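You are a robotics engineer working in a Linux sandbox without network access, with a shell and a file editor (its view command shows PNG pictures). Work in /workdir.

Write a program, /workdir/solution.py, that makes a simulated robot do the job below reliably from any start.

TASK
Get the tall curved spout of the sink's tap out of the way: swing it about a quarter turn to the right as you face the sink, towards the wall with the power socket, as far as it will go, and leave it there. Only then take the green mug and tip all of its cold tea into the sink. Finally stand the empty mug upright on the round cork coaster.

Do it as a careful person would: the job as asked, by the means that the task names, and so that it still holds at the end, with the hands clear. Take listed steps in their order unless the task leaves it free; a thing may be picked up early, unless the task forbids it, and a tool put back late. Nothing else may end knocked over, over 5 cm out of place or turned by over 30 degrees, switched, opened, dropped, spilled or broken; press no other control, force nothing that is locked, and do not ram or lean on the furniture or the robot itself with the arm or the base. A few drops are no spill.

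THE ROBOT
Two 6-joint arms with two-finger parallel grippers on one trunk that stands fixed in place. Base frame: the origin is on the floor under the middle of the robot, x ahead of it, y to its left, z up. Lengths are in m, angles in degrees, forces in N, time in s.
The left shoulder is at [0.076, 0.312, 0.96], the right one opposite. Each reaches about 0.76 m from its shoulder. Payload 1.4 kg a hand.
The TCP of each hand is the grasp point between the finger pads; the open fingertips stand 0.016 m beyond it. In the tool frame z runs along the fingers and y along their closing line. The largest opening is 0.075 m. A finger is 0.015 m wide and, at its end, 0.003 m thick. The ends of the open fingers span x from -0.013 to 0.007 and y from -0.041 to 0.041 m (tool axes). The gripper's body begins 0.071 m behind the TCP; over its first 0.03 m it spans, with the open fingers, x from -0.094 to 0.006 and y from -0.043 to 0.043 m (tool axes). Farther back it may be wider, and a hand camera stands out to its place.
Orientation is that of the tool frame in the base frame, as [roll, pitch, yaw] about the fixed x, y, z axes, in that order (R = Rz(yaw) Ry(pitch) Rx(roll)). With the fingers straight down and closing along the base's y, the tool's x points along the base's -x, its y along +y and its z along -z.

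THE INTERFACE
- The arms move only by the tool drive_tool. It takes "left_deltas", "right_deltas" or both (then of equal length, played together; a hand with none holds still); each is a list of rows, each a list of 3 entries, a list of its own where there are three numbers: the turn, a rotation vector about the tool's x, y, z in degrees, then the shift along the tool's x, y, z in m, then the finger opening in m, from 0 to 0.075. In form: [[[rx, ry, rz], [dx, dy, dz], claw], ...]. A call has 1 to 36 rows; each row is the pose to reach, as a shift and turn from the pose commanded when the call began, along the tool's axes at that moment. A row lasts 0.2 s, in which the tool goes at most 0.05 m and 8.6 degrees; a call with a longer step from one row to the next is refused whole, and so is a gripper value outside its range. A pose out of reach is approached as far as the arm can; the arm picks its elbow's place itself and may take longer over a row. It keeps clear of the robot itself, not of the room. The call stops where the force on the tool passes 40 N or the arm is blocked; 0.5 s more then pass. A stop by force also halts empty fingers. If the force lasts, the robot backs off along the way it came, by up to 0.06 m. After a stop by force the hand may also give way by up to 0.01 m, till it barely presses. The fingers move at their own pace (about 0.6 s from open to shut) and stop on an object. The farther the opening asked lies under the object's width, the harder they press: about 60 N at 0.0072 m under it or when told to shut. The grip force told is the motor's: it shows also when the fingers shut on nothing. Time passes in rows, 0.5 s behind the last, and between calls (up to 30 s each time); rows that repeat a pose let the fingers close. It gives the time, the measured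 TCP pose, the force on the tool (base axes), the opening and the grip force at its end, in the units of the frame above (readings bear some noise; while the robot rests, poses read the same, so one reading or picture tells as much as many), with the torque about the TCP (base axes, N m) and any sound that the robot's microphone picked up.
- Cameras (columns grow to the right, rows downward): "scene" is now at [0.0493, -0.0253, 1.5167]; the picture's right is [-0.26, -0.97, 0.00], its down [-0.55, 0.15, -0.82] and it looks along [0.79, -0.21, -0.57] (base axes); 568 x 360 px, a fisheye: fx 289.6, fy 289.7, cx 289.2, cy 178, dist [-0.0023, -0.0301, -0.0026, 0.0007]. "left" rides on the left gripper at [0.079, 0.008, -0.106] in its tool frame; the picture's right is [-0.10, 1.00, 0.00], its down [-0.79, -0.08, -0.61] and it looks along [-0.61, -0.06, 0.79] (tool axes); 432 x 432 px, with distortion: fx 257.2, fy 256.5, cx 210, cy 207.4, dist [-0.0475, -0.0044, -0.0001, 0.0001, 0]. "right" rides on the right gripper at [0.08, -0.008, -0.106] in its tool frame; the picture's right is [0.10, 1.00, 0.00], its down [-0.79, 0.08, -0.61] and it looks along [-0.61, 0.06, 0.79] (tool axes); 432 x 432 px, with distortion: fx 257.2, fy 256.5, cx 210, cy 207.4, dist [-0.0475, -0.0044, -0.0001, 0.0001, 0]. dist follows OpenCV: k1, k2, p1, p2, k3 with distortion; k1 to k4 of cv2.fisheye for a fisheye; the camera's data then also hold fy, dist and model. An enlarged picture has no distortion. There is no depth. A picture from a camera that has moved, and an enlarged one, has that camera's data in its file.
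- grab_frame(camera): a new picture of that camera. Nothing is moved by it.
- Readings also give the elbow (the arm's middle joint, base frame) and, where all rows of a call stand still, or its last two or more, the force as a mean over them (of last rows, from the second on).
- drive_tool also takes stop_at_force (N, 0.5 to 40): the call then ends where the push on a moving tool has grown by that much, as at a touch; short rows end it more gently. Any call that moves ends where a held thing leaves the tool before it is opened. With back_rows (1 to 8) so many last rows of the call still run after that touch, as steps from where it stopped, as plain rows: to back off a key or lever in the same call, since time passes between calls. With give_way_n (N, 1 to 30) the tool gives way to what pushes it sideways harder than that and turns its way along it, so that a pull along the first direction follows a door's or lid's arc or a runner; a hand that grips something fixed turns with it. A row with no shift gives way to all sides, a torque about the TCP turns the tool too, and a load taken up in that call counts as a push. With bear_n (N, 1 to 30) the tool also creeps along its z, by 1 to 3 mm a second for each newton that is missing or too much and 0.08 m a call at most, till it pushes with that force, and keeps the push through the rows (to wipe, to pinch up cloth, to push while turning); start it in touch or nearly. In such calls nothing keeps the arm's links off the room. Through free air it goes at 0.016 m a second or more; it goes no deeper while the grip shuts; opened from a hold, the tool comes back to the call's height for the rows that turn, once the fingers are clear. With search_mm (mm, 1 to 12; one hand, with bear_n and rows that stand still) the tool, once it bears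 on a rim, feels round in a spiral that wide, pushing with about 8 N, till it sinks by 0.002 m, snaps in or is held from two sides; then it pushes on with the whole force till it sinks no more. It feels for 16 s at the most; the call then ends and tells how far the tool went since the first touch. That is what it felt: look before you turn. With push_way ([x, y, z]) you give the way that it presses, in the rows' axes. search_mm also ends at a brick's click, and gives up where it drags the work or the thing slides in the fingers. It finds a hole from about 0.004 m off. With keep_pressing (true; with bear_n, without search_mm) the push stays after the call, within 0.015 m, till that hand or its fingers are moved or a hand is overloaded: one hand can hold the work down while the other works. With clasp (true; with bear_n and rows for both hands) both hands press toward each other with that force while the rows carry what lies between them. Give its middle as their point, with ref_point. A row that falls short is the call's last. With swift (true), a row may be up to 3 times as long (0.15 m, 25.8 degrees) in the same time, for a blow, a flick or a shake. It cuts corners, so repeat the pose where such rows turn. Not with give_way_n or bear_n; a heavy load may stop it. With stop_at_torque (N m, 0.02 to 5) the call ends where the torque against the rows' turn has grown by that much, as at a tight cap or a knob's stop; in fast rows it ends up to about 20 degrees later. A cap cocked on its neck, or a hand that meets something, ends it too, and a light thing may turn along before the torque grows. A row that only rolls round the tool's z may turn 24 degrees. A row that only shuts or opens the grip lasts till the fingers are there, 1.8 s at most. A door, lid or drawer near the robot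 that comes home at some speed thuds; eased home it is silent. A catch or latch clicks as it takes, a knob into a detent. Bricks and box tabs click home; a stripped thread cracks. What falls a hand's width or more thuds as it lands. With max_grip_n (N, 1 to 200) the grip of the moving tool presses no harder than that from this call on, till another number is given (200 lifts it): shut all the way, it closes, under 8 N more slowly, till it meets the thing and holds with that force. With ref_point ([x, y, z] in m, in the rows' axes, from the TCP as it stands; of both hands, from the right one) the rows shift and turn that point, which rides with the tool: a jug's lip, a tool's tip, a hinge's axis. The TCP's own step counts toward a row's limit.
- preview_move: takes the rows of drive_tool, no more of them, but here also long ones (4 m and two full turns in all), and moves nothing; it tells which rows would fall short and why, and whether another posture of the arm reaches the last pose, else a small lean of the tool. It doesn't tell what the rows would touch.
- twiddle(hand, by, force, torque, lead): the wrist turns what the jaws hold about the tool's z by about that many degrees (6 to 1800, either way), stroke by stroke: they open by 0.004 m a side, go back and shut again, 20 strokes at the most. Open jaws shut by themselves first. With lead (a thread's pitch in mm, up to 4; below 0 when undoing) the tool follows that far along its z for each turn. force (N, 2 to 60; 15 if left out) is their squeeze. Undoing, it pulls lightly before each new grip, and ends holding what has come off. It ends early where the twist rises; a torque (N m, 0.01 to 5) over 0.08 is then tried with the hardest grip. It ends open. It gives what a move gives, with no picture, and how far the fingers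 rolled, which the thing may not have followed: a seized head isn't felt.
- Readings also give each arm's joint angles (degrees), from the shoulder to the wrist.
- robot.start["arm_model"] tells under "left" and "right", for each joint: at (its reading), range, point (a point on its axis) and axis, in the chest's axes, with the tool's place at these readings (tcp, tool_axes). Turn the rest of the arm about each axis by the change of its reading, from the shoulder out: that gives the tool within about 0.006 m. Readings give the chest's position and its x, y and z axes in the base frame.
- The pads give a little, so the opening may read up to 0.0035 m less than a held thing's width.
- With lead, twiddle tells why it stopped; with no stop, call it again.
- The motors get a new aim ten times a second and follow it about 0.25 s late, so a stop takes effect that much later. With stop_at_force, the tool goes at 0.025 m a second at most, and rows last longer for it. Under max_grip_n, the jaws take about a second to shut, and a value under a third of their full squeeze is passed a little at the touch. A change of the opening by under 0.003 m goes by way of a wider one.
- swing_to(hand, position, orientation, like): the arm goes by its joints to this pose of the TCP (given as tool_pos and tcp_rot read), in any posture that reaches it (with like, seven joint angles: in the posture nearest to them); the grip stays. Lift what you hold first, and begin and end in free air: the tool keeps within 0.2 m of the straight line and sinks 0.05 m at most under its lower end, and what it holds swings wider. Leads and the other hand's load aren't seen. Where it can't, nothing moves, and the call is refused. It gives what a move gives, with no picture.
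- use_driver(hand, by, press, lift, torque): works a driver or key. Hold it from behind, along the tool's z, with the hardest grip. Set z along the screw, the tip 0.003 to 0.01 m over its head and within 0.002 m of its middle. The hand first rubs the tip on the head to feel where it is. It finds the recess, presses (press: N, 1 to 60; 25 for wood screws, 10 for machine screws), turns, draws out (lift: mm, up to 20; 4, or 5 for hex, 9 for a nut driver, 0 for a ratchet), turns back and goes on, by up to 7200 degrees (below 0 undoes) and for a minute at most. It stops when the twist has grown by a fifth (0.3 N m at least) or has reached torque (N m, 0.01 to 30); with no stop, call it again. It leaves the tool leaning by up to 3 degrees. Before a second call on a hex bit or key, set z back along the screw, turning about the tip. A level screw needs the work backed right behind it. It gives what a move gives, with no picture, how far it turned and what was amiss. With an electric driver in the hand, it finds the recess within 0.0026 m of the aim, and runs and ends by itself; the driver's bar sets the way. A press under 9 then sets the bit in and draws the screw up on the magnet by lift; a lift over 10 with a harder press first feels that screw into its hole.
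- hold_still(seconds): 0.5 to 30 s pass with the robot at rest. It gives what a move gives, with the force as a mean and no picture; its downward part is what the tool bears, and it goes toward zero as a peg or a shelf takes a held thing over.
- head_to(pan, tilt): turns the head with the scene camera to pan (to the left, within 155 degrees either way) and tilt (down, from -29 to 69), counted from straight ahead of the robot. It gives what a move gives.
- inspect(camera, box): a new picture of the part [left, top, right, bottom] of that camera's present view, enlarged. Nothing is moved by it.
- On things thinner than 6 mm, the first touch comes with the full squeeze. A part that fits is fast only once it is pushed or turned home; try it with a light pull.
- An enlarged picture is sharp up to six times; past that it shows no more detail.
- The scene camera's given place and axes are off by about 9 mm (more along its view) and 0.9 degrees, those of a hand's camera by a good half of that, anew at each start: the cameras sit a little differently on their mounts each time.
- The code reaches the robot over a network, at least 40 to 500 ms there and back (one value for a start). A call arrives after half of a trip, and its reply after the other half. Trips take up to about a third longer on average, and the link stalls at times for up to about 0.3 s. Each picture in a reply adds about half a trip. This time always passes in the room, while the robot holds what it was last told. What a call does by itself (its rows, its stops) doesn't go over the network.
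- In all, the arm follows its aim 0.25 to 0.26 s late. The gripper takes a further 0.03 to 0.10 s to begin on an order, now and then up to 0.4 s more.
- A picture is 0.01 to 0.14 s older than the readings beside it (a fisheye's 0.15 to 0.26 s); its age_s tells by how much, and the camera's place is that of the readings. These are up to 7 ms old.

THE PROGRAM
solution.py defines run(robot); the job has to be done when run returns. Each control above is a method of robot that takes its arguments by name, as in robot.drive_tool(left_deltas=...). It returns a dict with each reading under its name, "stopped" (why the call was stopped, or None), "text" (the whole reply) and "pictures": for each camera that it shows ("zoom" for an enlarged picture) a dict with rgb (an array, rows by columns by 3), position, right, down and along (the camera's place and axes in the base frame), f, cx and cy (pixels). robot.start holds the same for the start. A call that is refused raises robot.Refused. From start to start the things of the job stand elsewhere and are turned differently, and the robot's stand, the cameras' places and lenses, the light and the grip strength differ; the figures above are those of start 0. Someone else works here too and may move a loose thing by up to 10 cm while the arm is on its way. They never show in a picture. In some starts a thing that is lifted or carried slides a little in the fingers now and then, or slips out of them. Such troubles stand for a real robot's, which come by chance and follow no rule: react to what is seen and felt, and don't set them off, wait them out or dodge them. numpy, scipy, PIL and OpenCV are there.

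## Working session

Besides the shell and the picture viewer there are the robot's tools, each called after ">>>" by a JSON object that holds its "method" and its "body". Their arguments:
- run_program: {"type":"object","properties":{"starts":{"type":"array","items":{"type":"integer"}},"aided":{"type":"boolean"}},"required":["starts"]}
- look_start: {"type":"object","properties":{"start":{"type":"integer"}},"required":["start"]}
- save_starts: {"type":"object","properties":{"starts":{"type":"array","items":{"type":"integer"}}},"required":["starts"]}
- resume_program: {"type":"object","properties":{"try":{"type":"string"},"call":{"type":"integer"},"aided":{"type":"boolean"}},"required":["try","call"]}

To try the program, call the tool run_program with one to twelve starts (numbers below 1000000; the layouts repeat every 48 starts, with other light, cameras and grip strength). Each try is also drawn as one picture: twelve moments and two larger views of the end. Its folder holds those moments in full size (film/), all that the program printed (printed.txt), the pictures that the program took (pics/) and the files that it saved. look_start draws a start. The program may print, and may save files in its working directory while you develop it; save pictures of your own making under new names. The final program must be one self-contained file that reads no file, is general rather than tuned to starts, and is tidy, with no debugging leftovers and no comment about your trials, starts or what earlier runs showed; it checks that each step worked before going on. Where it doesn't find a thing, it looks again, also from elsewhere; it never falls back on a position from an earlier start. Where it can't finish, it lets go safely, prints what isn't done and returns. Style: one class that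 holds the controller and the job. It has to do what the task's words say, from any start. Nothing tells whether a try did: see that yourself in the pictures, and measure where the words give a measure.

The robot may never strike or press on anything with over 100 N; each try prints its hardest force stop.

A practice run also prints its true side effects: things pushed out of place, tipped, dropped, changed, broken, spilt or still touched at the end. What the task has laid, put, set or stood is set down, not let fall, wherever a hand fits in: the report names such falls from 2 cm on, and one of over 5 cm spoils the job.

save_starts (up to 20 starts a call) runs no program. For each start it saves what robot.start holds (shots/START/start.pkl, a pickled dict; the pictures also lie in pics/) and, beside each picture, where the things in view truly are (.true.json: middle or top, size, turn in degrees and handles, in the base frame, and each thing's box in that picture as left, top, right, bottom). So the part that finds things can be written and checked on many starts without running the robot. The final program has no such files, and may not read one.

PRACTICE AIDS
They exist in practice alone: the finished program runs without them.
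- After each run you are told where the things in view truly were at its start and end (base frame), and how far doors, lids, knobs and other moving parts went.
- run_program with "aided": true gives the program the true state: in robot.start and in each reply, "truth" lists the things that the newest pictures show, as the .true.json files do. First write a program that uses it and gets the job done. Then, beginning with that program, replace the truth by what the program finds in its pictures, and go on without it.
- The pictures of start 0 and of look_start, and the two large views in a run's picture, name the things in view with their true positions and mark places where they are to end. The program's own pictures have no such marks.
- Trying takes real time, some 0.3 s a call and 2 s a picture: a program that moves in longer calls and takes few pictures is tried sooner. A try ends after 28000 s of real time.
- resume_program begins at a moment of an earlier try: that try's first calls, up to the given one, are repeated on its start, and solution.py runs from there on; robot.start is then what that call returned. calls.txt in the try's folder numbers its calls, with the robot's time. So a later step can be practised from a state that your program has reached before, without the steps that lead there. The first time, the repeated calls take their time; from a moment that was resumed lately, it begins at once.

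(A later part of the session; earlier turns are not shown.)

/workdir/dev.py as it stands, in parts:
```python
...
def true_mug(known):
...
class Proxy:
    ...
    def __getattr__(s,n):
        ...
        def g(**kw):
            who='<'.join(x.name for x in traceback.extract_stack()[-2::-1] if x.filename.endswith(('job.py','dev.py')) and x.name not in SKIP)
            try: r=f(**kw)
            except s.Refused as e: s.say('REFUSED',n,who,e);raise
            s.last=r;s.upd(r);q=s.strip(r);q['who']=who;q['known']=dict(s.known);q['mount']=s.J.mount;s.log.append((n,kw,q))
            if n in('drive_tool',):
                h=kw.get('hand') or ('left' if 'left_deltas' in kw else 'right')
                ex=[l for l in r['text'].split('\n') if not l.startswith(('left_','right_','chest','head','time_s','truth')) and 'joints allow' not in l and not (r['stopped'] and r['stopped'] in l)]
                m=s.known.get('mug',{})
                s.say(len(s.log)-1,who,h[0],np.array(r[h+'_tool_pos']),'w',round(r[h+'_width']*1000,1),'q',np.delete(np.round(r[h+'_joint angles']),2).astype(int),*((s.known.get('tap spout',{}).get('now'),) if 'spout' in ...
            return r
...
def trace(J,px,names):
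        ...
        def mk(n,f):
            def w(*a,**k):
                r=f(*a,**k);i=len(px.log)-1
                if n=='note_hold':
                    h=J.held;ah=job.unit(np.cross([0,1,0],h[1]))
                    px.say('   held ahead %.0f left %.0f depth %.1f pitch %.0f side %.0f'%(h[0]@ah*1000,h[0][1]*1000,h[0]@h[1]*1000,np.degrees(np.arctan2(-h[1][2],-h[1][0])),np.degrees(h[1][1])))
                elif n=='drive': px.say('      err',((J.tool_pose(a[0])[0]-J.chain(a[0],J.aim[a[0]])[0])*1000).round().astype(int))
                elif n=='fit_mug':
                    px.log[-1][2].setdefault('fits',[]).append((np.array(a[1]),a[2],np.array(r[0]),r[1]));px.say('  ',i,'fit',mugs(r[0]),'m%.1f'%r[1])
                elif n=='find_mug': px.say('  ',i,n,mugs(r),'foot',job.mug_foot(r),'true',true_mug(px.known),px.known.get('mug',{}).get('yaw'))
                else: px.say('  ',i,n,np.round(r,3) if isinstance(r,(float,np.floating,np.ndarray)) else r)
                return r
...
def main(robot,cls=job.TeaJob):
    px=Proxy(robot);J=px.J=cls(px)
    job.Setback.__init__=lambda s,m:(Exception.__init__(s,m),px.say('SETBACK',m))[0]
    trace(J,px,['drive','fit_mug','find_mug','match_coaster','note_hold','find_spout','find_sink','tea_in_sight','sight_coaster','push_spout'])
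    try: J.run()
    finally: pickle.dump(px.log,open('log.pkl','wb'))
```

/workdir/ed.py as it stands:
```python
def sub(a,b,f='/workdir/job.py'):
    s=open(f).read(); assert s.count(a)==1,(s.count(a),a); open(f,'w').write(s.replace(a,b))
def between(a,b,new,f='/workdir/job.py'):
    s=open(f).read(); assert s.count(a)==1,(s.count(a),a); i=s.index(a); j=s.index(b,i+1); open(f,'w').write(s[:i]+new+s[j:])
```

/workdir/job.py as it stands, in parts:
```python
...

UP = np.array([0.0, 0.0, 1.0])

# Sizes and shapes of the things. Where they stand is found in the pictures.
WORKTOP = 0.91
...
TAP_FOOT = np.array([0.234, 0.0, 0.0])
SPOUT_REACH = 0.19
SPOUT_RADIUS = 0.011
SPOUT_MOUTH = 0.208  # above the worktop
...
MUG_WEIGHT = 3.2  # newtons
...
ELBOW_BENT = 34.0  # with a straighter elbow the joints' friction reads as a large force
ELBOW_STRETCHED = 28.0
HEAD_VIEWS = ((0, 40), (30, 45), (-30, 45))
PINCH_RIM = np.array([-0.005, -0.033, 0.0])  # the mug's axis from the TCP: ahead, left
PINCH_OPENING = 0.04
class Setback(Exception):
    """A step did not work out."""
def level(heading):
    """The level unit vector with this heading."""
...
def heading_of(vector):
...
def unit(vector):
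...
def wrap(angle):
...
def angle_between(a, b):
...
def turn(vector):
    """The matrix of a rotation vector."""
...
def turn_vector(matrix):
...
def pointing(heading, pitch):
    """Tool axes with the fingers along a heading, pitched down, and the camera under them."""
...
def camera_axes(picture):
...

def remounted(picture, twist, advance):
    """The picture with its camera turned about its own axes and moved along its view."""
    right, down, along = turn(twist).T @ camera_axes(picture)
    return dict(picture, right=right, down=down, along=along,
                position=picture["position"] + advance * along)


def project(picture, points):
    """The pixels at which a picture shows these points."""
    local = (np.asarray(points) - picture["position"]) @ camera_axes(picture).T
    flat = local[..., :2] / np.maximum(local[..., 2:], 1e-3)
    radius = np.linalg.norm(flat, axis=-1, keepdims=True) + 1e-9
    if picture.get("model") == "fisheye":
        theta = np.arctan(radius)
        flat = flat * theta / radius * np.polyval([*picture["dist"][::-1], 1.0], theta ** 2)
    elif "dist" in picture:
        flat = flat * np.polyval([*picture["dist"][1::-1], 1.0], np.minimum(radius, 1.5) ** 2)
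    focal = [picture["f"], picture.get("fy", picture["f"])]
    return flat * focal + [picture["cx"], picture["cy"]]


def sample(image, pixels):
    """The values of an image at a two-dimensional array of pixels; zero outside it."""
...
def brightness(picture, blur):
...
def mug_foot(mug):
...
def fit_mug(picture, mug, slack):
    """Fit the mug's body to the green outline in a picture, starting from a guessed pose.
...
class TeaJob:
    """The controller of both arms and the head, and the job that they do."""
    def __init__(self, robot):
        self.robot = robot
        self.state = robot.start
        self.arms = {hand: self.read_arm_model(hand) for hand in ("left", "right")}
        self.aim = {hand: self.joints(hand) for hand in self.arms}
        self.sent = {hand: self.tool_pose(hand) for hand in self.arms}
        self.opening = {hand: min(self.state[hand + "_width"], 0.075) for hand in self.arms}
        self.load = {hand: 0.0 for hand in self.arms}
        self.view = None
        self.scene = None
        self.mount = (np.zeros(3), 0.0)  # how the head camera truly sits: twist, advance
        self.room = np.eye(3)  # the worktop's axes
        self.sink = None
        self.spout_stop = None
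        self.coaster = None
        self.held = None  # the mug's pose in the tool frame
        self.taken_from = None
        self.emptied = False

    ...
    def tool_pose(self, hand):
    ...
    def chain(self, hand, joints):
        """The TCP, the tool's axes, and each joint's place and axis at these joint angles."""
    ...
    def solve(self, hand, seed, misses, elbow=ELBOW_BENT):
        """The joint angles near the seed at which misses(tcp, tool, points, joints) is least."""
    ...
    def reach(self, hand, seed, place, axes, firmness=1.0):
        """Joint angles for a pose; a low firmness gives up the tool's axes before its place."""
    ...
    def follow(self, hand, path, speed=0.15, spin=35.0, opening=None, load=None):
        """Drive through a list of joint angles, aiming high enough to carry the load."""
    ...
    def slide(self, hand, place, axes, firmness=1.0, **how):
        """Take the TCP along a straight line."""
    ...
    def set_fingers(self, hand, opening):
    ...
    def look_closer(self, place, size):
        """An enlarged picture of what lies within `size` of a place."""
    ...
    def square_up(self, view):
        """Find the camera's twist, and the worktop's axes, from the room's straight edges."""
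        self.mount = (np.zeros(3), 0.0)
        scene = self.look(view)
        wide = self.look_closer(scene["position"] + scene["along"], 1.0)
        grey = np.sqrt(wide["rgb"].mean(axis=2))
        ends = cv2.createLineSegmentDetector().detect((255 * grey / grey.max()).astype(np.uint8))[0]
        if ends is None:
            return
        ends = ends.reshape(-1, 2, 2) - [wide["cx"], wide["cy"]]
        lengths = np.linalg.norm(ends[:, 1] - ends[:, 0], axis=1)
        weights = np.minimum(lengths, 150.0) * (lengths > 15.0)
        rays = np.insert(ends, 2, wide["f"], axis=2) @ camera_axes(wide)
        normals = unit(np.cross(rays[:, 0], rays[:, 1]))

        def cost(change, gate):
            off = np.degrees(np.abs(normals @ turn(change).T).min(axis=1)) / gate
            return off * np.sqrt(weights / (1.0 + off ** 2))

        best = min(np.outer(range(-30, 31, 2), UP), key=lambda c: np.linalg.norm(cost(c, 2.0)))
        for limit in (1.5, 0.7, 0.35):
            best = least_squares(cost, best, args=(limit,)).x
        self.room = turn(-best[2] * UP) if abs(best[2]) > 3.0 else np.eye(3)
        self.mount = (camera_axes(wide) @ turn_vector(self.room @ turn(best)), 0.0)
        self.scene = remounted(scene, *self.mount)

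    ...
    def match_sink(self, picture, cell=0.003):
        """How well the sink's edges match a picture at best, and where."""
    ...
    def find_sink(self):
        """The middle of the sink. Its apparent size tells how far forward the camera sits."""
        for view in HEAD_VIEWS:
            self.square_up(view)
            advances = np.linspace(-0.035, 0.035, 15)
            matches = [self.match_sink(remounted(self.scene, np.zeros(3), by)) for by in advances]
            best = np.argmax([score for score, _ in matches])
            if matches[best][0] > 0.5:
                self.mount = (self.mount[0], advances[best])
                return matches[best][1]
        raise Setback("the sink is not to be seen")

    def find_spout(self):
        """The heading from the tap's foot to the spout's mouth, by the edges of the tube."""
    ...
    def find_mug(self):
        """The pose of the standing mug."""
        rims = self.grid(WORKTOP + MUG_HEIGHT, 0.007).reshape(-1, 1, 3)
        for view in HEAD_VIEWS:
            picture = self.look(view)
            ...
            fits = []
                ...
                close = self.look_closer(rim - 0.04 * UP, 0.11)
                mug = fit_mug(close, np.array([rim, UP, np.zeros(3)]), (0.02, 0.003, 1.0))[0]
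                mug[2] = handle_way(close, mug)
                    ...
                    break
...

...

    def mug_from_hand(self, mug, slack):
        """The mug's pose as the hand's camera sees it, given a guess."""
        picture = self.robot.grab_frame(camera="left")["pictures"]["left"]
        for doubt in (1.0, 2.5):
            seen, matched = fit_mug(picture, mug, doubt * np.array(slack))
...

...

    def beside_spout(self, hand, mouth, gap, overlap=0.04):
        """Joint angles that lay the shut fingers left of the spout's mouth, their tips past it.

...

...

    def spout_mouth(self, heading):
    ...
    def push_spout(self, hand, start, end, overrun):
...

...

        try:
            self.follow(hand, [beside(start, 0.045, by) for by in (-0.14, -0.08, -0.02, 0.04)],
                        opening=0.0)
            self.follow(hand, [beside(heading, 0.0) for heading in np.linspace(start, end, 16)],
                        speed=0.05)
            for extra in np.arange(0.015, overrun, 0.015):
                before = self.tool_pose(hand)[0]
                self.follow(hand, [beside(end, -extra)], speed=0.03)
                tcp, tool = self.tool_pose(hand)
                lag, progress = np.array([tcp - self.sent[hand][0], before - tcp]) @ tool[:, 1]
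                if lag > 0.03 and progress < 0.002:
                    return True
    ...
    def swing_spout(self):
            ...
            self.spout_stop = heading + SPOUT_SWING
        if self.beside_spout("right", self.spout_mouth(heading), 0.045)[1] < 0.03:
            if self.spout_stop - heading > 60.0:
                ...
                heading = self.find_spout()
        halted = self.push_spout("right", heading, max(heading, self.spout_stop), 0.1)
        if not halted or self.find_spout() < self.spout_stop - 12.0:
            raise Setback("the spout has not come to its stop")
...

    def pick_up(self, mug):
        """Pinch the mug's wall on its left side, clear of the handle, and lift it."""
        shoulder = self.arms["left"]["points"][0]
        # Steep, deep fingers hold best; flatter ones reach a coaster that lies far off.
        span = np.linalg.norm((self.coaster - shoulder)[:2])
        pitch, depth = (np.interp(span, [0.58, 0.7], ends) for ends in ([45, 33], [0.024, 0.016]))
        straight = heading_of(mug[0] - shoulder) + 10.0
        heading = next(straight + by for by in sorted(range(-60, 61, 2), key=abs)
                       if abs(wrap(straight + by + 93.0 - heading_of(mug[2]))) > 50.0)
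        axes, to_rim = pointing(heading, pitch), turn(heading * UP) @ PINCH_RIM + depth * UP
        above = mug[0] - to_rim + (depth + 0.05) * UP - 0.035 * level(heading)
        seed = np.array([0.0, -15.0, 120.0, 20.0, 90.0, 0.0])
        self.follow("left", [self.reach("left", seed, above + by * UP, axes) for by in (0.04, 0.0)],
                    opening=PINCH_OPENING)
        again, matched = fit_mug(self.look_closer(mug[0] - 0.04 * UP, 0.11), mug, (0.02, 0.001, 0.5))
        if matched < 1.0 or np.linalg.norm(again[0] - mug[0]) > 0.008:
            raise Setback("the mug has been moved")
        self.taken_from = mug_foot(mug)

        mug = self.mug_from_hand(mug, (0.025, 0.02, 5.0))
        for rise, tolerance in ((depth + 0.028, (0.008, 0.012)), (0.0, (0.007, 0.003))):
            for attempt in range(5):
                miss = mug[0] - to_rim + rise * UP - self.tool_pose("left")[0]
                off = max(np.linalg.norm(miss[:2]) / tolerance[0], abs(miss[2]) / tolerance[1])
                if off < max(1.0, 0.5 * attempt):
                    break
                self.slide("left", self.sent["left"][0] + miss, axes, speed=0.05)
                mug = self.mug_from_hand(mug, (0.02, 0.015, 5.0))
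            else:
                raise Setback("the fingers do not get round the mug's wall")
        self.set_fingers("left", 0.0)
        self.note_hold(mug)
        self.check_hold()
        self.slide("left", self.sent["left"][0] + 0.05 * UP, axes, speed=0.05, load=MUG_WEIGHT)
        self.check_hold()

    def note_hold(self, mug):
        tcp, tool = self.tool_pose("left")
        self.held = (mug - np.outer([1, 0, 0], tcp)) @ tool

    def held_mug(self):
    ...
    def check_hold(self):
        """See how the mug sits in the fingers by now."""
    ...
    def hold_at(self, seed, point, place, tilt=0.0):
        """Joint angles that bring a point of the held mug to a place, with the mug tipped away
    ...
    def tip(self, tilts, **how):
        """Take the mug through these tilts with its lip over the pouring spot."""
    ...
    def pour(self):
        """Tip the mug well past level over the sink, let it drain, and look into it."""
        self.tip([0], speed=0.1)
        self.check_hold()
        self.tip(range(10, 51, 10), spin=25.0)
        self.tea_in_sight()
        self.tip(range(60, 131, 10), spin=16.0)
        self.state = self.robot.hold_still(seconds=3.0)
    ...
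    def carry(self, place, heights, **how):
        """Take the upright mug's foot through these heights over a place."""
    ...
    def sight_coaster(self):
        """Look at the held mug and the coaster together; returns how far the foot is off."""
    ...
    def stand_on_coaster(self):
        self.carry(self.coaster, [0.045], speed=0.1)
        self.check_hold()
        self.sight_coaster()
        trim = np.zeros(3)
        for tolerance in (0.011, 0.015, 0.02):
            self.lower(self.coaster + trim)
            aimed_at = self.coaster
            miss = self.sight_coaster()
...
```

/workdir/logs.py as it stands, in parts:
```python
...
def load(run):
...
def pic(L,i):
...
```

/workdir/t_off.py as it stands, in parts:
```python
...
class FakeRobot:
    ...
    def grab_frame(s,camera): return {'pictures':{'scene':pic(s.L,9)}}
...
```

```bash
cd /workdir && cat > e2.py <<'E'
from ed import *
sub('''PINCH_RIM = np.array([-0.005, -0.033, 0.0])''','''# The outline that the hand's camera sees of a shut finger, in the tool frame.
FINGER_OUTLINE = np.array([[0.007, 0.0175, -0.035], [0.007, 0.0077, -0.012], [0.007, 0.0027, 0.016],
                           [0.007, 0.0, 0.016], [-0.005, -0.0003, 0.014], [-0.025, -0.0003, -0.02]])
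PINCH_RIM = np.array([-0.007, -0.033, 0.0])''')
between("def remounted(","def project(",'''def remounted(picture, twist, shift):
    """The picture with its camera turned about, and shifted along, its own axes."""
    axes = turn(twist).T @ camera_axes(picture)
    return dict(picture, right=axes[0], down=axes[1], along=axes[2],
                position=picture["position"] + shift @ axes)


''')
sub("UP = np.array([0.0, 0.0, 1.0])\n","UP = np.array([0.0, 0.0, 1.0])\nZERO = np.zeros(3)\n")
sub("        self.mount = (np.zeros(3), 0.0)  # how the head camera truly sits: twist, advance\n","        self.mount = (ZERO, ZERO)  # how the head's camera truly sits: its twist and its shift\n        self.hand_mount = (ZERO, ZERO)\n")
sub("        self.mount = (np.zeros(3), 0.0)\n","        self.mount = (ZERO, ZERO)\n")
sub("turn_vector(self.room @ turn(best)), 0.0)","turn_vector(self.room @ turn(best)), ZERO)")
sub('''            advances = np.linspace(-0.035, 0.035, 15)
            matches = [self.match_sink(remounted(self.scene, np.zeros(3), by)) for by in advances]''','''            advances = np.linspace([0.0, 0.0, -0.035], [0.0, 0.0, 0.035], 15)
            matches = [self.match_sink(remounted(self.scene, ZERO, by)) for by in advances]''')
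sub("np.array([rim, UP, np.zeros(3)])","np.array([rim, UP, ZERO])")
between("    def mug_from_hand(","        for doubt in",'''    def find_hand_mount(self):
        """Find how the hand's camera truly sits from where it shows the open fingers."""
        picture = self.robot.grab_frame(camera="left")["pictures"]["left"]
        light, (tcp, tool) = brightness(picture, 0.7), self.tool_pose("left")
        corners = FINGER_OUTLINE + [0.0, 0.5 * self.state["left_width"], 0.0]
        corners = tcp + np.array([corners, corners[::-1] * [1.0, -1.0, 1.0]]) @ tool.T
        points = np.linspace(corners[:, :-1], corners[:, 1:], 10)
        outward = unit(np.gradient(project(picture, points), axis=0))[..., ::-1] * [-1.5, 1.5]
        points, outward = points[1:-1].reshape(-1, 3), outward[1:-1].reshape(-1, 2)
        shifts = np.mgrid[-12:13, -12:13, -20:21].reshape(3, -1).T * 0.001
        pixels = project(picture, points - (shifts @ camera_axes(picture))[:, None])
        score = np.tanh(sample(light, pixels + outward) - sample(light, pixels - outward)).mean(1)
        if score.max() > 0.25:
            self.hand_mount = (ZERO, shifts[score.argmax()])

    def mug_from_hand(self, mug, slack):
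        """The mug's pose as the hand's camera sees it, given a guess."""
        picture = self.robot.grab_frame(camera="left")["pictures"]["left"]
        picture = remounted(picture, *self.hand_mount)
''')
between("    def beside_spout(","        try:\n            self.follow(hand, [beside(start",'''    def beside_spout(self, hand, heading, gap, overlap=0.04):
        """Joint angles that lay the shut fingers left of the spout's mouth, their tips past it.

        Also returns by how much the tips get past it, which is less at the end of the reach.
        Late in the swing the fingers turn left, so that their side keeps facing the way it goes.
        """
        mouth = self.sink + self.room @ TAP_FOOT + SPOUT_MOUTH * UP + SPOUT_REACH * level(heading)

        def misses(tcp, tool, points, joints):
            ahead = level(heading_of(tool[:, 2]))
            offset = tcp + 0.016 * tool[:, 2] - mouth
            return np.r_[500.0 * (offset[2] - 0.016 - 0.3 * max(offset @ ahead, 0.0)),
                         500.0 * (offset @ np.cross(UP, ahead) - SPOUT_RADIUS - 0.004 - gap),
                         100.0 * (offset @ ahead - overlap),
                         0.3 * min(wrap(heading_of(ahead) - heading + 228.0), 0.0),
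                         3.0 * (tool[2, 2] - 0.25), 0.15 * (joints[4] - 90.0), 0.1 * joints[5],
                         0.13 * min(joints[2] - ELBOW_BENT - 4.0, 0.0)]

        seed = np.array([0.0, 30.0, 75.0, -25.0, 90.0, 0.0])
        joints = self.solve(hand, seed, misses, ELBOW_STRETCHED)
        tcp, tool = self.chain(hand, joints)[:2]
        return joints, (tcp + 0.016 * tool[:, 2] - mouth) @ level(heading_of(tool[:, 2]))

    def push_spout(self, hand, start, end, overrun):
        """Push the spout round from one heading to another, then on by at most the overrun.

        Returns whether the fingers were brought to a halt there.
        """
        def beside(heading, gap, overlap=0.04):
            return self.beside_spout(hand, heading, gap, overlap)[0]

''')
sub('''            for extra in np.arange(0.015, overrun, 0.015):
                before = self.tool_pose(hand)[0]
                self.follow(hand, [beside(end, -extra)], speed=0.03)''','''            for extra in np.arange(0.02, overrun, 0.02):
                before = self.tool_pose(hand)[0]
                self.follow(hand, [beside(end, -extra, 0.04 + 0.3 * extra)], speed=0.03)''')
sub("if lag > 0.03 and progress < 0.002:","if lag > 0.042 and progress < 0.003:")
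sub('self.beside_spout("right", self.spout_mouth(heading), 0.045)','self.beside_spout("right", heading, 0.045)')
sub("max(heading, self.spout_stop), 0.1)","max(heading, self.spout_stop), 0.11)")
between("    def pick_up(","    def note_hold(",'''    def pick_up(self, mug):
        """Pinch the mug's wall on its left side, clear of the handle, and lift it."""
        shoulder = self.arms["left"]["points"][0]
        # Steep, deep fingers hold best; flatter ones reach a coaster that lies far off.
        span = np.linalg.norm((self.coaster - shoulder)[:2])
        pitch, depth = (np.interp(span, [0.58, 0.7], ends) for ends in ([45, 35], [0.022, 0.014]))
        straight = heading_of(mug[0] - shoulder) + 10.0
        heading = next(straight + by for by in sorted(range(-60, 61, 2), key=abs)
                       if abs(wrap(straight + by + 93.0 - heading_of(mug[2]))) > 50.0)
        axes, to_rim = pointing(heading, pitch), turn(heading * UP) @ PINCH_RIM + depth * UP
        above = mug[0] - to_rim + (depth + 0.05) * UP - 0.035 * level(heading)
        seed = np.array([0.0, -15.0, 120.0, 20.0, 90.0, 0.0])
        self.follow("left", [self.reach("left", seed, above + by * UP, axes) for by in (0.04, 0.0)],
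                    opening=PINCH_OPENING)
        again, matched = fit_mug(self.look_closer(mug[0] - 0.04 * UP, 0.11), mug, (0.02, 0.001, 0.5))
        if matched < 1.0 or np.linalg.norm(again[0] - mug[0]) > 0.008:
            raise Setback("the mug has been moved")
        self.taken_from = mug_foot(mug)

        self.find_hand_mount()
        seen = self.mug_from_hand(mug, (0.025, 0.02, 5.0))
        seen = self.close_in(seen, to_rim - (depth + 0.028) * UP, axes, (0.008, 0.012))
        # Where the mug seems to lean, it is the wrist that hangs askew of its readings.
        askew = turn(np.clip(np.degrees(np.cross(mug[1], seen[1])), -7.0, 7.0))
        seen = self.close_in(seen, askew @ to_rim, askew @ axes, (0.007, 0.004))
        self.set_fingers("left", 0.0)
        self.note_hold(seen)
        self.check_hold()
        tcp, tool = self.sent["left"]
        self.slide("left", tcp + 0.05 * UP, tool, speed=0.05, load=MUG_WEIGHT)
        self.check_hold()

    def close_in(self, mug, to_rim, axes, tolerance):
        """Steer the open hand by its camera until the rim lies at to_rim from the TCP."""
        def off():
            miss = mug[0] - to_rim - self.tool_pose("left")[0]
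            return max(np.linalg.norm(miss[:2]) / tolerance[0], abs(miss[2]) / tolerance[1])

        lag = ZERO
        for _ in range(3):
            self.slide("left", mug[0] - to_rim + lag, axes, speed=0.05)
            mug = self.mug_from_hand(mug, (0.02, 0.015, 5.0))
            lag = np.clip(self.sent["left"][0] - self.tool_pose("left")[0], -0.007, 0.007)
            if off() < 1.0:
                break
        if off() > 2.0:
            raise Setback("the fingers do not get round the mug's wall")
        return mug

''')
sub('''        self.carry(self.coaster, [0.045], speed=0.1)
        self.check_hold()
        self.sight_coaster()
''','''        self.carry(self.coaster, [0.045], speed=0.1)
        self.check_hold()
        self.sight_coaster()
        joints = self.hold_at(self.aim["left"], mug_foot(self.held), self.coaster)
        if angle_between(self.chain("left", joints)[1] @ self.held[1], UP) > 22.0:
            raise Setback("held as it is, the mug cannot be stood on the coaster")
''')
sub('''        self.tip([0], speed=0.1)
        self.check_hold()
''','''        self.tip([0], speed=0.1)
        self.check_hold()
        if self.held[0] @ self.held[1] < 0.004:
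            raise Setback("the mug has slid too far out of the fingers")
''')
E
python3 e2.py && sed -i "s/'push_spout'\])/'push_spout','find_hand_mount'])/; s/                elif n=='find_mug':/                elif n=='find_hand_mount': px.say('  ',i,n,J.hand_mount[1])\n                elif n=='find_mug':/; s/q\['mount'\]=s.J.mount;/q['mount']=s.J.mount;q['hand_mount']=s.J.hand_mount;/" dev.py && python3 - <<'E'
import pickle,job,numpy as np,time
from job import *
from logs import *
S=pickle.load(open('shots/0/start.pkl','rb'))
class R: start=S
J=TeaJob(R)
for s in([.644,-.276],[.644,-.176],[.644,-.076],[.644,.024],[.695,-.226],[.695,-.026]):
    J.sink=np.r_[s,0.91];print(s,'start ov',round(J.beside_spout('right',150,0.045)[1],3),'left',round(J.beside_spout('left',150,0.045)[1],3),round(J.beside_spout('left',180,0.0)[1],3))
    for h,g,o in((210,0,.04),(240,0,.04),(240,-.06,.058)):
        q,ov=J.beside_spout('right',h,g,o);t,T=J.chain('right',q)[:2];print('   ',h,g,q.round(),round(ov,3),t,round(heading_of(T[:,2])))
for r in('14:20','14:6','14:0'):
    L=load(r);c=[i for i,(n,kw,q) in enumerate(L) if n=='grab_frame' and kw['camera']=='left'][0]
    J.state=[q for n,kw,q in L[:c+1] if 'left_tool_pos' in q][-1];R.grab_frame=lambda camera:{'pictures':{'left':pic(L,c)}}
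    t=time.time();J.find_hand_mount();print(r,J.hand_mount[1],time.time()-t)
E
```

```text
[0.644, -0.276] start ov 0.04 left -0.028 -0.078
    210 0 [ -5.  40.  73. -37.  90.  -0.] 0.04 [ 0.739 -0.358  1.142] -5
    240 0 [-13.  69.  33. -41.  72.  -5.] 0.029 [ 0.796 -0.424  1.135] 7
    240 -0.06 [-17.  70.  28. -34.  73. -10.] 0.02 [ 0.789 -0.485  1.133] 1
[0.644, -0.176] start ov 0.04 left 0.021 -0.014
    210 0 [  4.  39.  74. -37.  90.   0.] 0.04 [ 0.737 -0.254  1.142] 4
    240 0 [ -4.  66.  37. -41.  78.  -2.] 0.039 [ 0.805 -0.322  1.138] 9
    240 -0.06 [ -9.  69.  29. -33.  77.  -5.] 0.035 [ 0.807 -0.383  1.138] 5
[0.644, -0.076] start ov 0.038 left 0.04 0.033
    210 0 [ 12.  42.  69. -35.  90.   0.] 0.04 [ 0.734 -0.151  1.142] 12
    240 0 [  5.  63.  37. -30.  85.  -1.] 0.038 [ 0.803 -0.222  1.14 ] 11
    240 -0.06 [ -0.  68.  31. -32.  83.  -3.] 0.038 [ 0.812 -0.282  1.139] 8
[0.644, 0.024] start ov 0.005 left 0.04 0.04
    210 0 [ 21.  50.  56. -30.  90.   0.] 0.04 [ 0.731 -0.048  1.142] 21
    240 0 [ 13.  66.  33. -31.  89.  -0.] 0.027 [ 0.791 -0.123  1.136] 15
    240 -0.06 [  9.  69.  29. -30.  89.  -0.] 0.03 [ 0.806 -0.182  1.137] 10
[0.695, -0.226] start ov 0.039 left -0.042 -0.085
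    210 0 [ -0.  54.  48. -26.  90.  -0.] 0.04 [ 0.789 -0.306  1.142] 0
    240 0 [ -8.  70.  28. -32.  77.  -9.] -0.006 [ 0.812 -0.377  1.127] 6
    240 -0.06 [-12.  70.  28. -31.  80. -10.] -0.014 [ 0.805 -0.434  1.127] -1
[0.695, -0.026] start ov -0.012 left 0.03 0.018
    210 0 [ 15.  63.  36. -30.  90.  -0.] 0.036 [ 0.781 -0.101  1.139] 16
    240 0 [  9.  70.  28. -30.  87.  -2.] -0.008 [ 0.808 -0.18   1.127] 12
    240 -0.06 [  5.  70.  28. -30.  89.  -1.] -0.008 [ 0.815 -0.238  1.127] 6
14:20 [-0.005  0.005  0.013] 0.6197760105133057
14:6 [0.003 0.001 0.006] 0.3676950931549072
14:0 [ 0.001  0.    -0.005] 0.3428373336791992
```

```bash
cd /workdir && python3 - <<'E'
from ed import *
sub('''                         100.0 * (offset @ ahead - overlap),
''','''                         100.0 * (offset @ ahead - overlap),
                         500.0 * min(offset @ ahead - 0.015, 0.0),
''')
sub('''        if not halted or self.find_spout() < self.spout_stop - 12.0:''','''        if self.find_spout() < self.spout_stop - (12.0 if halted else 4.0):''')
E
cat > summ.py <<'E'
import sys,glob,re
from logs import *
import job,dev
for d in sorted(glob.glob(f'runs/{int(sys.argv[1]):03d}_*'),key=lambda d:int(d.split('start')[1])):
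    s=d.split('start')[1];T=open(d+'/trace.txt').read();L=pickle.load(open(d+'/log.pkl','rb'));K=L[-1][2]['known']
    off=((dev.true_mug(K)-K['coaster']['top'])*1000).round()[:2] if 'mug' in K else ''
    print(s,'calls',len(L),'off',off,'spout',re.findall(r'(?:find_spout|\d push_spout) ([\d.]+|True|False)\n',T),'tea',re.findall(r'tea_in_sight (\S+)',T),'sight',[' '.join(str(round(float(x)*1000)) for x in m.split()[:2]) for m in re.findall(r'sight_coaster \[(.*)\]',T)])
    print('    held',' '.join(f'{float(a):.0f}/{b}' for a,b in re.findall(r'depth (\S+) pitch (\S+)',T)))
    for m in re.findall(r'((?:SETBACK|REFUSED).*)',T): print('    ',m[:150])
E
```

```text
(no output)
```

>>> {"method": "run_program", "body": {"starts": [20,6,9,22,31,14], "aided": true}}

```text
start 20: the program ran to its end; ended at 250 s after 95 calls; force stops 0; side effects: counter sink tap spout was not taken as far as it goes; picture: runs/015_start20/film.png
truly, at the start (base frame, m): tap spout middle [0.861, 0.013, 1.182], turned to -30.0 degrees (shut 0.0, open 60.0); mug middle [0.497, 0.406, 0.957], turned -177.0 degrees; sink bowl middle [0.695, -0.026, 0.752], turned -90.0 degrees; coaster top [0.774, 0.36, 0.916], turned 91.0 degrees; sponge middle [0.498, 0.53, 0.926]; mug middle [0.538, -0.59, 0.957], turned -120.0 degrees; kitchen scale tare button middle [0.492, 0.675, 0.929], slid to -0.0 (shut 0.0, open 0.002)
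truly, at the end (base frame, m): tap spout middle [0.857, 0.007, 1.182], turned to -24.4 degrees (shut 0.0, open 60.0); mug middle [0.497, 0.406, 0.957], turned -177.0 degrees; sink bowl middle [0.695, -0.026, 0.752], turned -90.0 degrees; coaster top [0.774, 0.36, 0.916], turned 91.0 degrees; sponge middle [0.498, 0.53, 0.926]; mug middle [0.538, -0.59, 0.957], turned -120.0 degrees; teapot lid middle [0.557, -0.794, 1.039], turned -100.0 degrees; kitchen scale middle [0.578, 0.73, 0.919], turned -90.0 degrees; teapot middle [0.558, -0.79, 0.969], turned -100.0 degrees
truly, parts that move: tap spout turns from 0 (shut) to 60 (open) degrees: -30 at the start, -30 to 4.7 on the way, -24.4 at the end; kitchen scale tare button slides from 0 (shut) to 2 (open) mm: -0 at the start, -0 to -0 on the way, -0 at the end; tap lever turns from 0 (shut) to 40 (open) degrees: -0 at the start, -0 to -0 on the way, -0 at the end
Not done: swinging the spout, emptying and standing the mug (the spout has not come to its stop).

start 6: the program ran to its end; ended at 169 s after 89 calls; force stops 0; side effects: none; picture: runs/015_start6/film.png
truly, at the start (base frame, m): tap spout middle [0.811, -0.237, 1.182], turned to -30.0 degrees (shut 0.0, open 60.0); mug middle [0.414, 0.067, 0.957], turned 87.0 degrees; sink bowl middle [0.644, -0.276, 0.752], turned -90.0 degrees; coaster top [0.69, 0.067, 0.916], turned 68.0 degrees; kitchen scale tare button middle [0.442, 0.425, 0.929], slid to -0.0 (shut 0.0, open 0.002); sponge middle [0.448, 0.28, 0.926]; kitchen scale middle [0.528, 0.48, 0.919], turned -90.0 degrees; tap lever middle [0.878, -0.335, 0.982], turned to -0.0 degrees (shut 0.0, open 40.0); coaster middle [0.69, 0.067, 0.913], turned 68.0 degrees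; top service counter drawer middle [0.575, 0.393, 0.779], slid to 0.0 (shut 0.0, open 0.475); sink stopper middle [0.872, -0.086, 0.926], turned -90.0 degrees
truly, at the end (base frame, m): tap spout middle [0.839, -0.343, 1.182], turned to 60.0 degrees (shut 0.0, open 60.0); mug middle [0.673, 0.083, 0.963], turned -179.0 degrees; sink bowl middle [0.644, -0.276, 0.752], turned -90.0 degrees; coaster top [0.691, 0.067, 0.916], turned 68.0 degrees; kitchen scale middle [0.528, 0.48, 0.919], turned -90.0 degrees; sponge middle [0.448, 0.28, 0.926]; mug middle [0.488, -0.84, 0.957], turned -120.0 degrees
truly, parts that move: tap spout turns from 0 (shut) to 60 (open) degrees: -30 at the start, -30 to 60 on the way, 60 at the end; kitchen scale tare button slides from 0 (shut) to 2 (open) mm: -0 at the start, -0 to -0 on the way, -0 at the end; tap lever turns from 0 (shut) to 40 (open) degrees: -0 at the start, -0 to -0 on the way, -0 at the end; top service counter drawer slides from 0 (shut) to 475 (open) mm: 0 at the start, 0 to 0 on the way, 0 at the end

start 9: the program ran to its end; ended at 254 s after 99 calls; force stops 0; side effects: counter sink tap spout was not taken as far as it goes; picture: runs/015_start9/film.png
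truly, at the start (base frame, m): tap spout middle [0.861, -0.187, 1.182], turned to -30.0 degrees (shut 0.0, open 60.0); mug middle [0.463, 0.185, 0.957], turned 130.0 degrees; sink bowl middle [0.695, -0.226, 0.752], turned -90.0 degrees; coaster top [0.653, 0.112, 0.916], turned 83.0 degrees; sponge middle [0.498, 0.33, 0.926]; kitchen scale tare button middle [0.492, 0.475, 0.929], slid to -0.0 (shut 0.0, open 0.002); kitchen scale middle [0.578, 0.53, 0.919], turned -90.0 degrees; top service counter drawer middle [0.625, 0.443, 0.779], slid to 0.0 (shut 0.0, open 0.475); coaster middle [0.653, 0.112, 0.913], turned 83.0 degrees; tumbler middle [0.721, 0.32, 0.956], turned -90.0 degrees; second service counter drawer middle [0.625, 0.443, 0.635], slid to 0.0 (shut 0.0, open 0.475)
truly, at the end (base frame, m): tap spout middle [0.881, -0.163, 1.182], turned to -53.3 degrees (shut 0.0, open 60.0); mug middle [0.463, 0.185, 0.957], turned 130.0 degrees; sink bowl middle [0.695, -0.226, 0.752], turned -90.0 degrees; coaster top [0.653, 0.112, 0.916], turned 83.0 degrees; kitchen scale tare button middle [0.492, 0.475, 0.929], slid to -0.0 (shut 0.0, open 0.002); sponge middle [0.498, 0.33, 0.926]; kitchen scale middle [0.578, 0.53, 0.919], turned -90.0 degrees; mug middle [0.538, -0.79, 0.957], turned -120.0 degrees
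truly, parts that move: tap spout turns from 0 (shut) to 60 (open) degrees: -30 at the start, -53.3 to -30 on the way, -53.3 at the end; kitchen scale tare button slides from 0 (shut) to 2 (open) mm: -0 at the start, -0 to -0 on the way, -0 at the end; top service counter drawer slides from 0 (shut) to 475 (open) mm: 0 at the start, 0 to 0 on the way, 0 at the end; second service counter drawer slides from 0 (shut) to 475 (open) mm: 0 at the start, 0 to 0 on the way, 0 at the end; tap lever turns from 0 (shut) to 40 (open) degrees: -0 at the start, -0 to -0 on the way, -0 at the end
Not done: swinging the spout, emptying and standing the mug (the spout has not come to its stop).

start 22: the program ran to its end; ended at 115 s after 42 calls; force stops 4, the hardest at 40 N; side effects: counter sink tap spout was not taken as far as it goes; picture: runs/015_start22/film.png
truly, at the start (base frame, m): tap spout middle [0.811, -0.037, 1.182], turned to -30.0 degrees (shut 0.0, open 60.0); mug middle [0.418, 0.243, 0.957], turned -97.0 degrees; sink bowl middle [0.644, -0.076, 0.752], turned -90.0 degrees; coaster top [0.676, 0.307, 0.916], turned 77.0 degrees; sponge middle [0.448, 0.48, 0.926]; kitchen scale middle [0.528, 0.68, 0.919], turned -90.0 degrees; tap lever middle [0.878, -0.135, 0.982], turned to -0.0 degrees (shut 0.0, open 40.0); top service counter drawer middle [0.575, 0.593, 0.779], slid to 0.0 (shut 0.0, open 0.475); mug middle [0.488, -0.64, 0.957], turned -120.0 degrees
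truly, at the end (base frame, m): tap spout middle [0.802, -0.059, 1.182], turned to -12.4 degrees (shut 0.0, open 60.0); mug middle [0.418, 0.243, 0.957], turned -97.0 degrees; sink bowl middle [0.644, -0.076, 0.752], turned -90.0 degrees; coaster top [0.676, 0.307, 0.916], turned 77.0 degrees; sponge middle [0.448, 0.48, 0.926]; mug middle [0.488, -0.64, 0.957], turned -120.0 degrees; kitchen scale middle [0.528, 0.68, 0.919], turned -90.0 degrees; teapot lid middle [0.507, -0.844, 1.039], turned -100.0 degrees; teapot middle [0.508, -0.84, 0.969], turned -100.0 degrees
truly, parts that move: tap spout turns from 0 (shut) to 60 (open) degrees: -30 at the start, -34 to -10 on the way, -12.4 at the end; tap lever turns from 0 (shut) to 40 (open) degrees: -0 at the start, -0 to -0 on the way, -0 at the end; top service counter drawer slides from 0 (shut) to 475 (open) mm: 0 at the start, 0 to 0 on the way, 0 at the end; kitchen scale tare button slides from 0 (shut) to 2 (open) mm: -0 at the start, -0 to -0 on the way, -0 at the end
Not done: swinging the spout, emptying and standing the mug (the right arm stopped: stopped in row 24 (right hand): the force on the tool passed its limit at 40 N (the readings are from after the stop); the commanded pose is now the measured one).

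start 31: the program ran to its end; ended at 132 s after 75 calls; force stops 0; side effects: none; picture: runs/015_start31/film.png
truly, at the start (base frame, m): tap spout middle [0.811, 0.063, 1.182], turned to -30.0 degrees (shut 0.0, open 60.0); mug middle [0.451, 0.354, 0.957], turned 59.0 degrees; sink bowl middle [0.644, 0.024, 0.752], turned -90.0 degrees; coaster top [0.689, 0.385, 0.916], turned -71.0 degrees; mug middle [0.488, -0.54, 0.957], turned -120.0 degrees; sponge middle [0.448, 0.58, 0.926]; teapot middle [0.508, -0.74, 0.969], turned -100.0 degrees; teapot lid middle [0.507, -0.744, 1.039], turned -100.0 degrees; tumbler middle [0.628, 0.528, 0.956], turned -90.0 degrees; coaster middle [0.689, 0.385, 0.913], turned -71.0 degrees
truly, at the end (base frame, m): tap spout middle [0.839, -0.043, 1.182], turned to 60.0 degrees (shut 0.0, open 60.0); mug middle [0.7, 0.402, 0.963], turned 62.0 degrees; sink bowl middle [0.644, 0.024, 0.752], turned -90.0 degrees; coaster top [0.689, 0.385, 0.916], turned -71.0 degrees; sponge middle [0.448, 0.58, 0.926]; mug middle [0.488, -0.54, 0.957], turned -120.0 degrees; teapot lid middle [0.507, -0.744, 1.039], turned -100.0 degrees; teapot middle [0.508, -0.74, 0.969], turned -100.0 degrees; tumbler middle [0.628, 0.528, 0.956], turned -90.0 degrees; kitchen scale middle [0.528, 0.78, 0.919], turned -90.0 degrees
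truly, parts that move: tap spout turns from 0 (shut) to 60 (open) degrees: -30 at the start, -30 to 60 on the way, 60 at the end; kitchen scale tare button slides from 0 (shut) to 2 (open) mm: -0 at the start, -0 to -0 on the way, -0 at the end; tap lever turns from 0 (shut) to 40 (open) degrees: -0 at the start, -0 to -0 on the way, -0 at the end; top service counter drawer slides from 0 (shut) to 475 (open) mm: 0 at the start, 0 to 0 on the way, 0 at the end

start 14: the program ran to its end; ended at 305 s after 206 calls; force stops 2, the hardest at 40 N; side effects: none; picture: runs/015_start14/film.png
truly, at the start (base frame, m): tap spout middle [0.811, -0.037, 1.182], turned to -30.0 degrees (shut 0.0, open 60.0); mug middle [0.412, 0.306, 0.957], turned -132.0 degrees; sink bowl middle [0.644, -0.076, 0.752], turned -90.0 degrees; coaster top [0.745, 0.292, 0.916], turned -36.0 degrees; sponge middle [0.448, 0.48, 0.926]; kitchen scale middle [0.528, 0.68, 0.919], turned -90.0 degrees; tap lever middle [0.878, -0.135, 0.982], turned to -0.0 degrees (shut 0.0, open 40.0); mug middle [0.488, -0.64, 0.957], turned -120.0 degrees; top service counter drawer middle [0.575, 0.593, 0.779], slid to 0.0 (shut 0.0, open 0.475)
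truly, at the end (base frame, m): tap spout middle [0.839, -0.143, 1.182], turned to 60.0 degrees (shut 0.0, open 60.0); mug middle [0.737, 0.272, 0.963], turned -76.0 degrees; sink bowl middle [0.644, -0.076, 0.752], turned -90.0 degrees; coaster top [0.749, 0.292, 0.916], turned -35.0 degrees; sponge middle [0.448, 0.48, 0.926]; kitchen scale tare button middle [0.442, 0.625, 0.929], slid to -0.0 (shut 0.0, open 0.002); mug middle [0.488, -0.64, 0.957], turned -120.0 degrees; kitchen scale middle [0.528, 0.68, 0.919], turned -90.0 degrees; teapot lid middle [0.507, -0.844, 1.039], turned -100.0 degrees; teapot middle [0.508, -0.84, 0.969], turned -100.0 degrees
truly, parts that move: tap spout turns from 0 (shut) to 60 (open) degrees: -30 at the start, -35.7 to 60 on the way, 60 at the end; tap lever turns from 0 (shut) to 40 (open) degrees: -0 at the start, -0 to -0 on the way, -0 at the end; top service counter drawer slides from 0 (shut) to 475 (open) mm: 0 at the start, 0 to 0 on the way, 0 at the end; kitchen scale tare button slides from 0 (shut) to 2 (open) mm: -0 at the start, -0 to -0 on the way, -0 at the end; second service counter drawer slides from 0 (shut) to 475 (open) mm: 0 at the start, 0 to 0 on the way, 0 at the end; spray bottle trigger turns from 0 (shut) to 20 (open) degrees: -0 at the start, -0 to -0 on the way, -0 at the end
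Not done: standing the mug (the cork coaster is not to be seen).
```

```bash
cd /workdir && python3 summ.py 15
```

```text
6 calls 90 off [ 1. 16.] spout ['150.0', 'True', '241.5'] tea ['0.01', '0.0'] sight ['-19 7', '-14 2', '1 4']
    held 17/35 17/36 15/46 14/45 16/52 13/52 14/53 21/54 24/54 26/55
9 calls 100 off [-178.   58.] spout ['150.0', 'False', '126.0', '126.0', 'False', '127.5', 'False', '127.5', '127.5', 'False', '127.5', 'False', '127.5', '127.5', 'False', '127.5', 'False', '127.5'] tea [] sight []
    held 
     SETBACK the spout has not come to its stop
     SETBACK the spout has not come to its stop
     SETBACK the spout has not come to its stop
     SETBACK the spout has not come to its stop
14 calls 207 off [-17.  -2.] spout ['150.0', '166.5', '171.0', 'True', '240.0'] tea ['0.181', '0.0'] sight ['4 -11', '-11 0', '-4 1', '-8 -4', '-5 0']
    held 14/32 16/36 15/43 16/44 15/43 16/47 14/53 13/54 12/53 14/33 16/36 16/44 15/43 21/43 20/44 13/27 12/31 13/36 13/35 15/36 16/37
     SETBACK the right arm stopped: stopped in row 30 (right hand): the force on the tool passed its limit at 40 N (the readings are from after the stop); 
     SETBACK the right arm stopped: stopped in row 24 (right hand): the force on the tool passed its limit at 40 N (the readings are from after the stop); 
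     SETBACK the cork coaster is not to be seen
     SETBACK the mug does not stand squarely on the coaster
     SETBACK the cork coaster is not to be seen
     SETBACK the cork coaster is not to be seen
     SETBACK the cork coaster is not to be seen
     SETBACK the cork coaster is not to be seen
     SETBACK the cork coaster is not to be seen
20 calls 96 off [-258.   47.] spout ['148.5', 'False', '180.0', 'False', '154.5', '154.5', 'False', '178.5', '160.5', 'False', '184.5', 'False', '156.0', '156.0', 'False', '181.5', 'False', '156.0'] tea [] sight []
    held 
     SETBACK the spout has not come to its stop
     SETBACK the right arm stopped: stopped in row 29 (right hand): the arm was blocked (hand on something outside); the commanded pose is now the measured
     SETBACK the spout has not come to its stop
     SETBACK the spout has not come to its stop
22 calls 43 off [-256.  -45.] spout ['151.5', '165.0', '169.5', '171.0'] tea [] sight []
    held 
     SETBACK the right arm stopped: stopped in row 30 (right hand): the force on the tool passed its limit at 40 N (the readings are from after the stop); 
     SETBACK the right arm stopped: stopped in row 25 (right hand): the force on the tool passed its limit at 40 N (the readings are from after the stop); 
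     SETBACK the right arm stopped: stopped in row 23 (right hand): the force on the tool passed its limit at 40 N (the readings are from after the stop); 
     SETBACK the right arm stopped: stopped in row 24 (right hand): the force on the tool passed its limit at 40 N (the readings are from after the stop); 
31 calls 76 off [2. 0.] spout ['150.0', 'False', '181.5', 'True', '240.0'] tea ['0.185', '0.0'] sight ['-4 -9', '2 3']
    held 20/39 20/35 20/36 20/36 20/38 20/38 20/37 23/42 24/42
```

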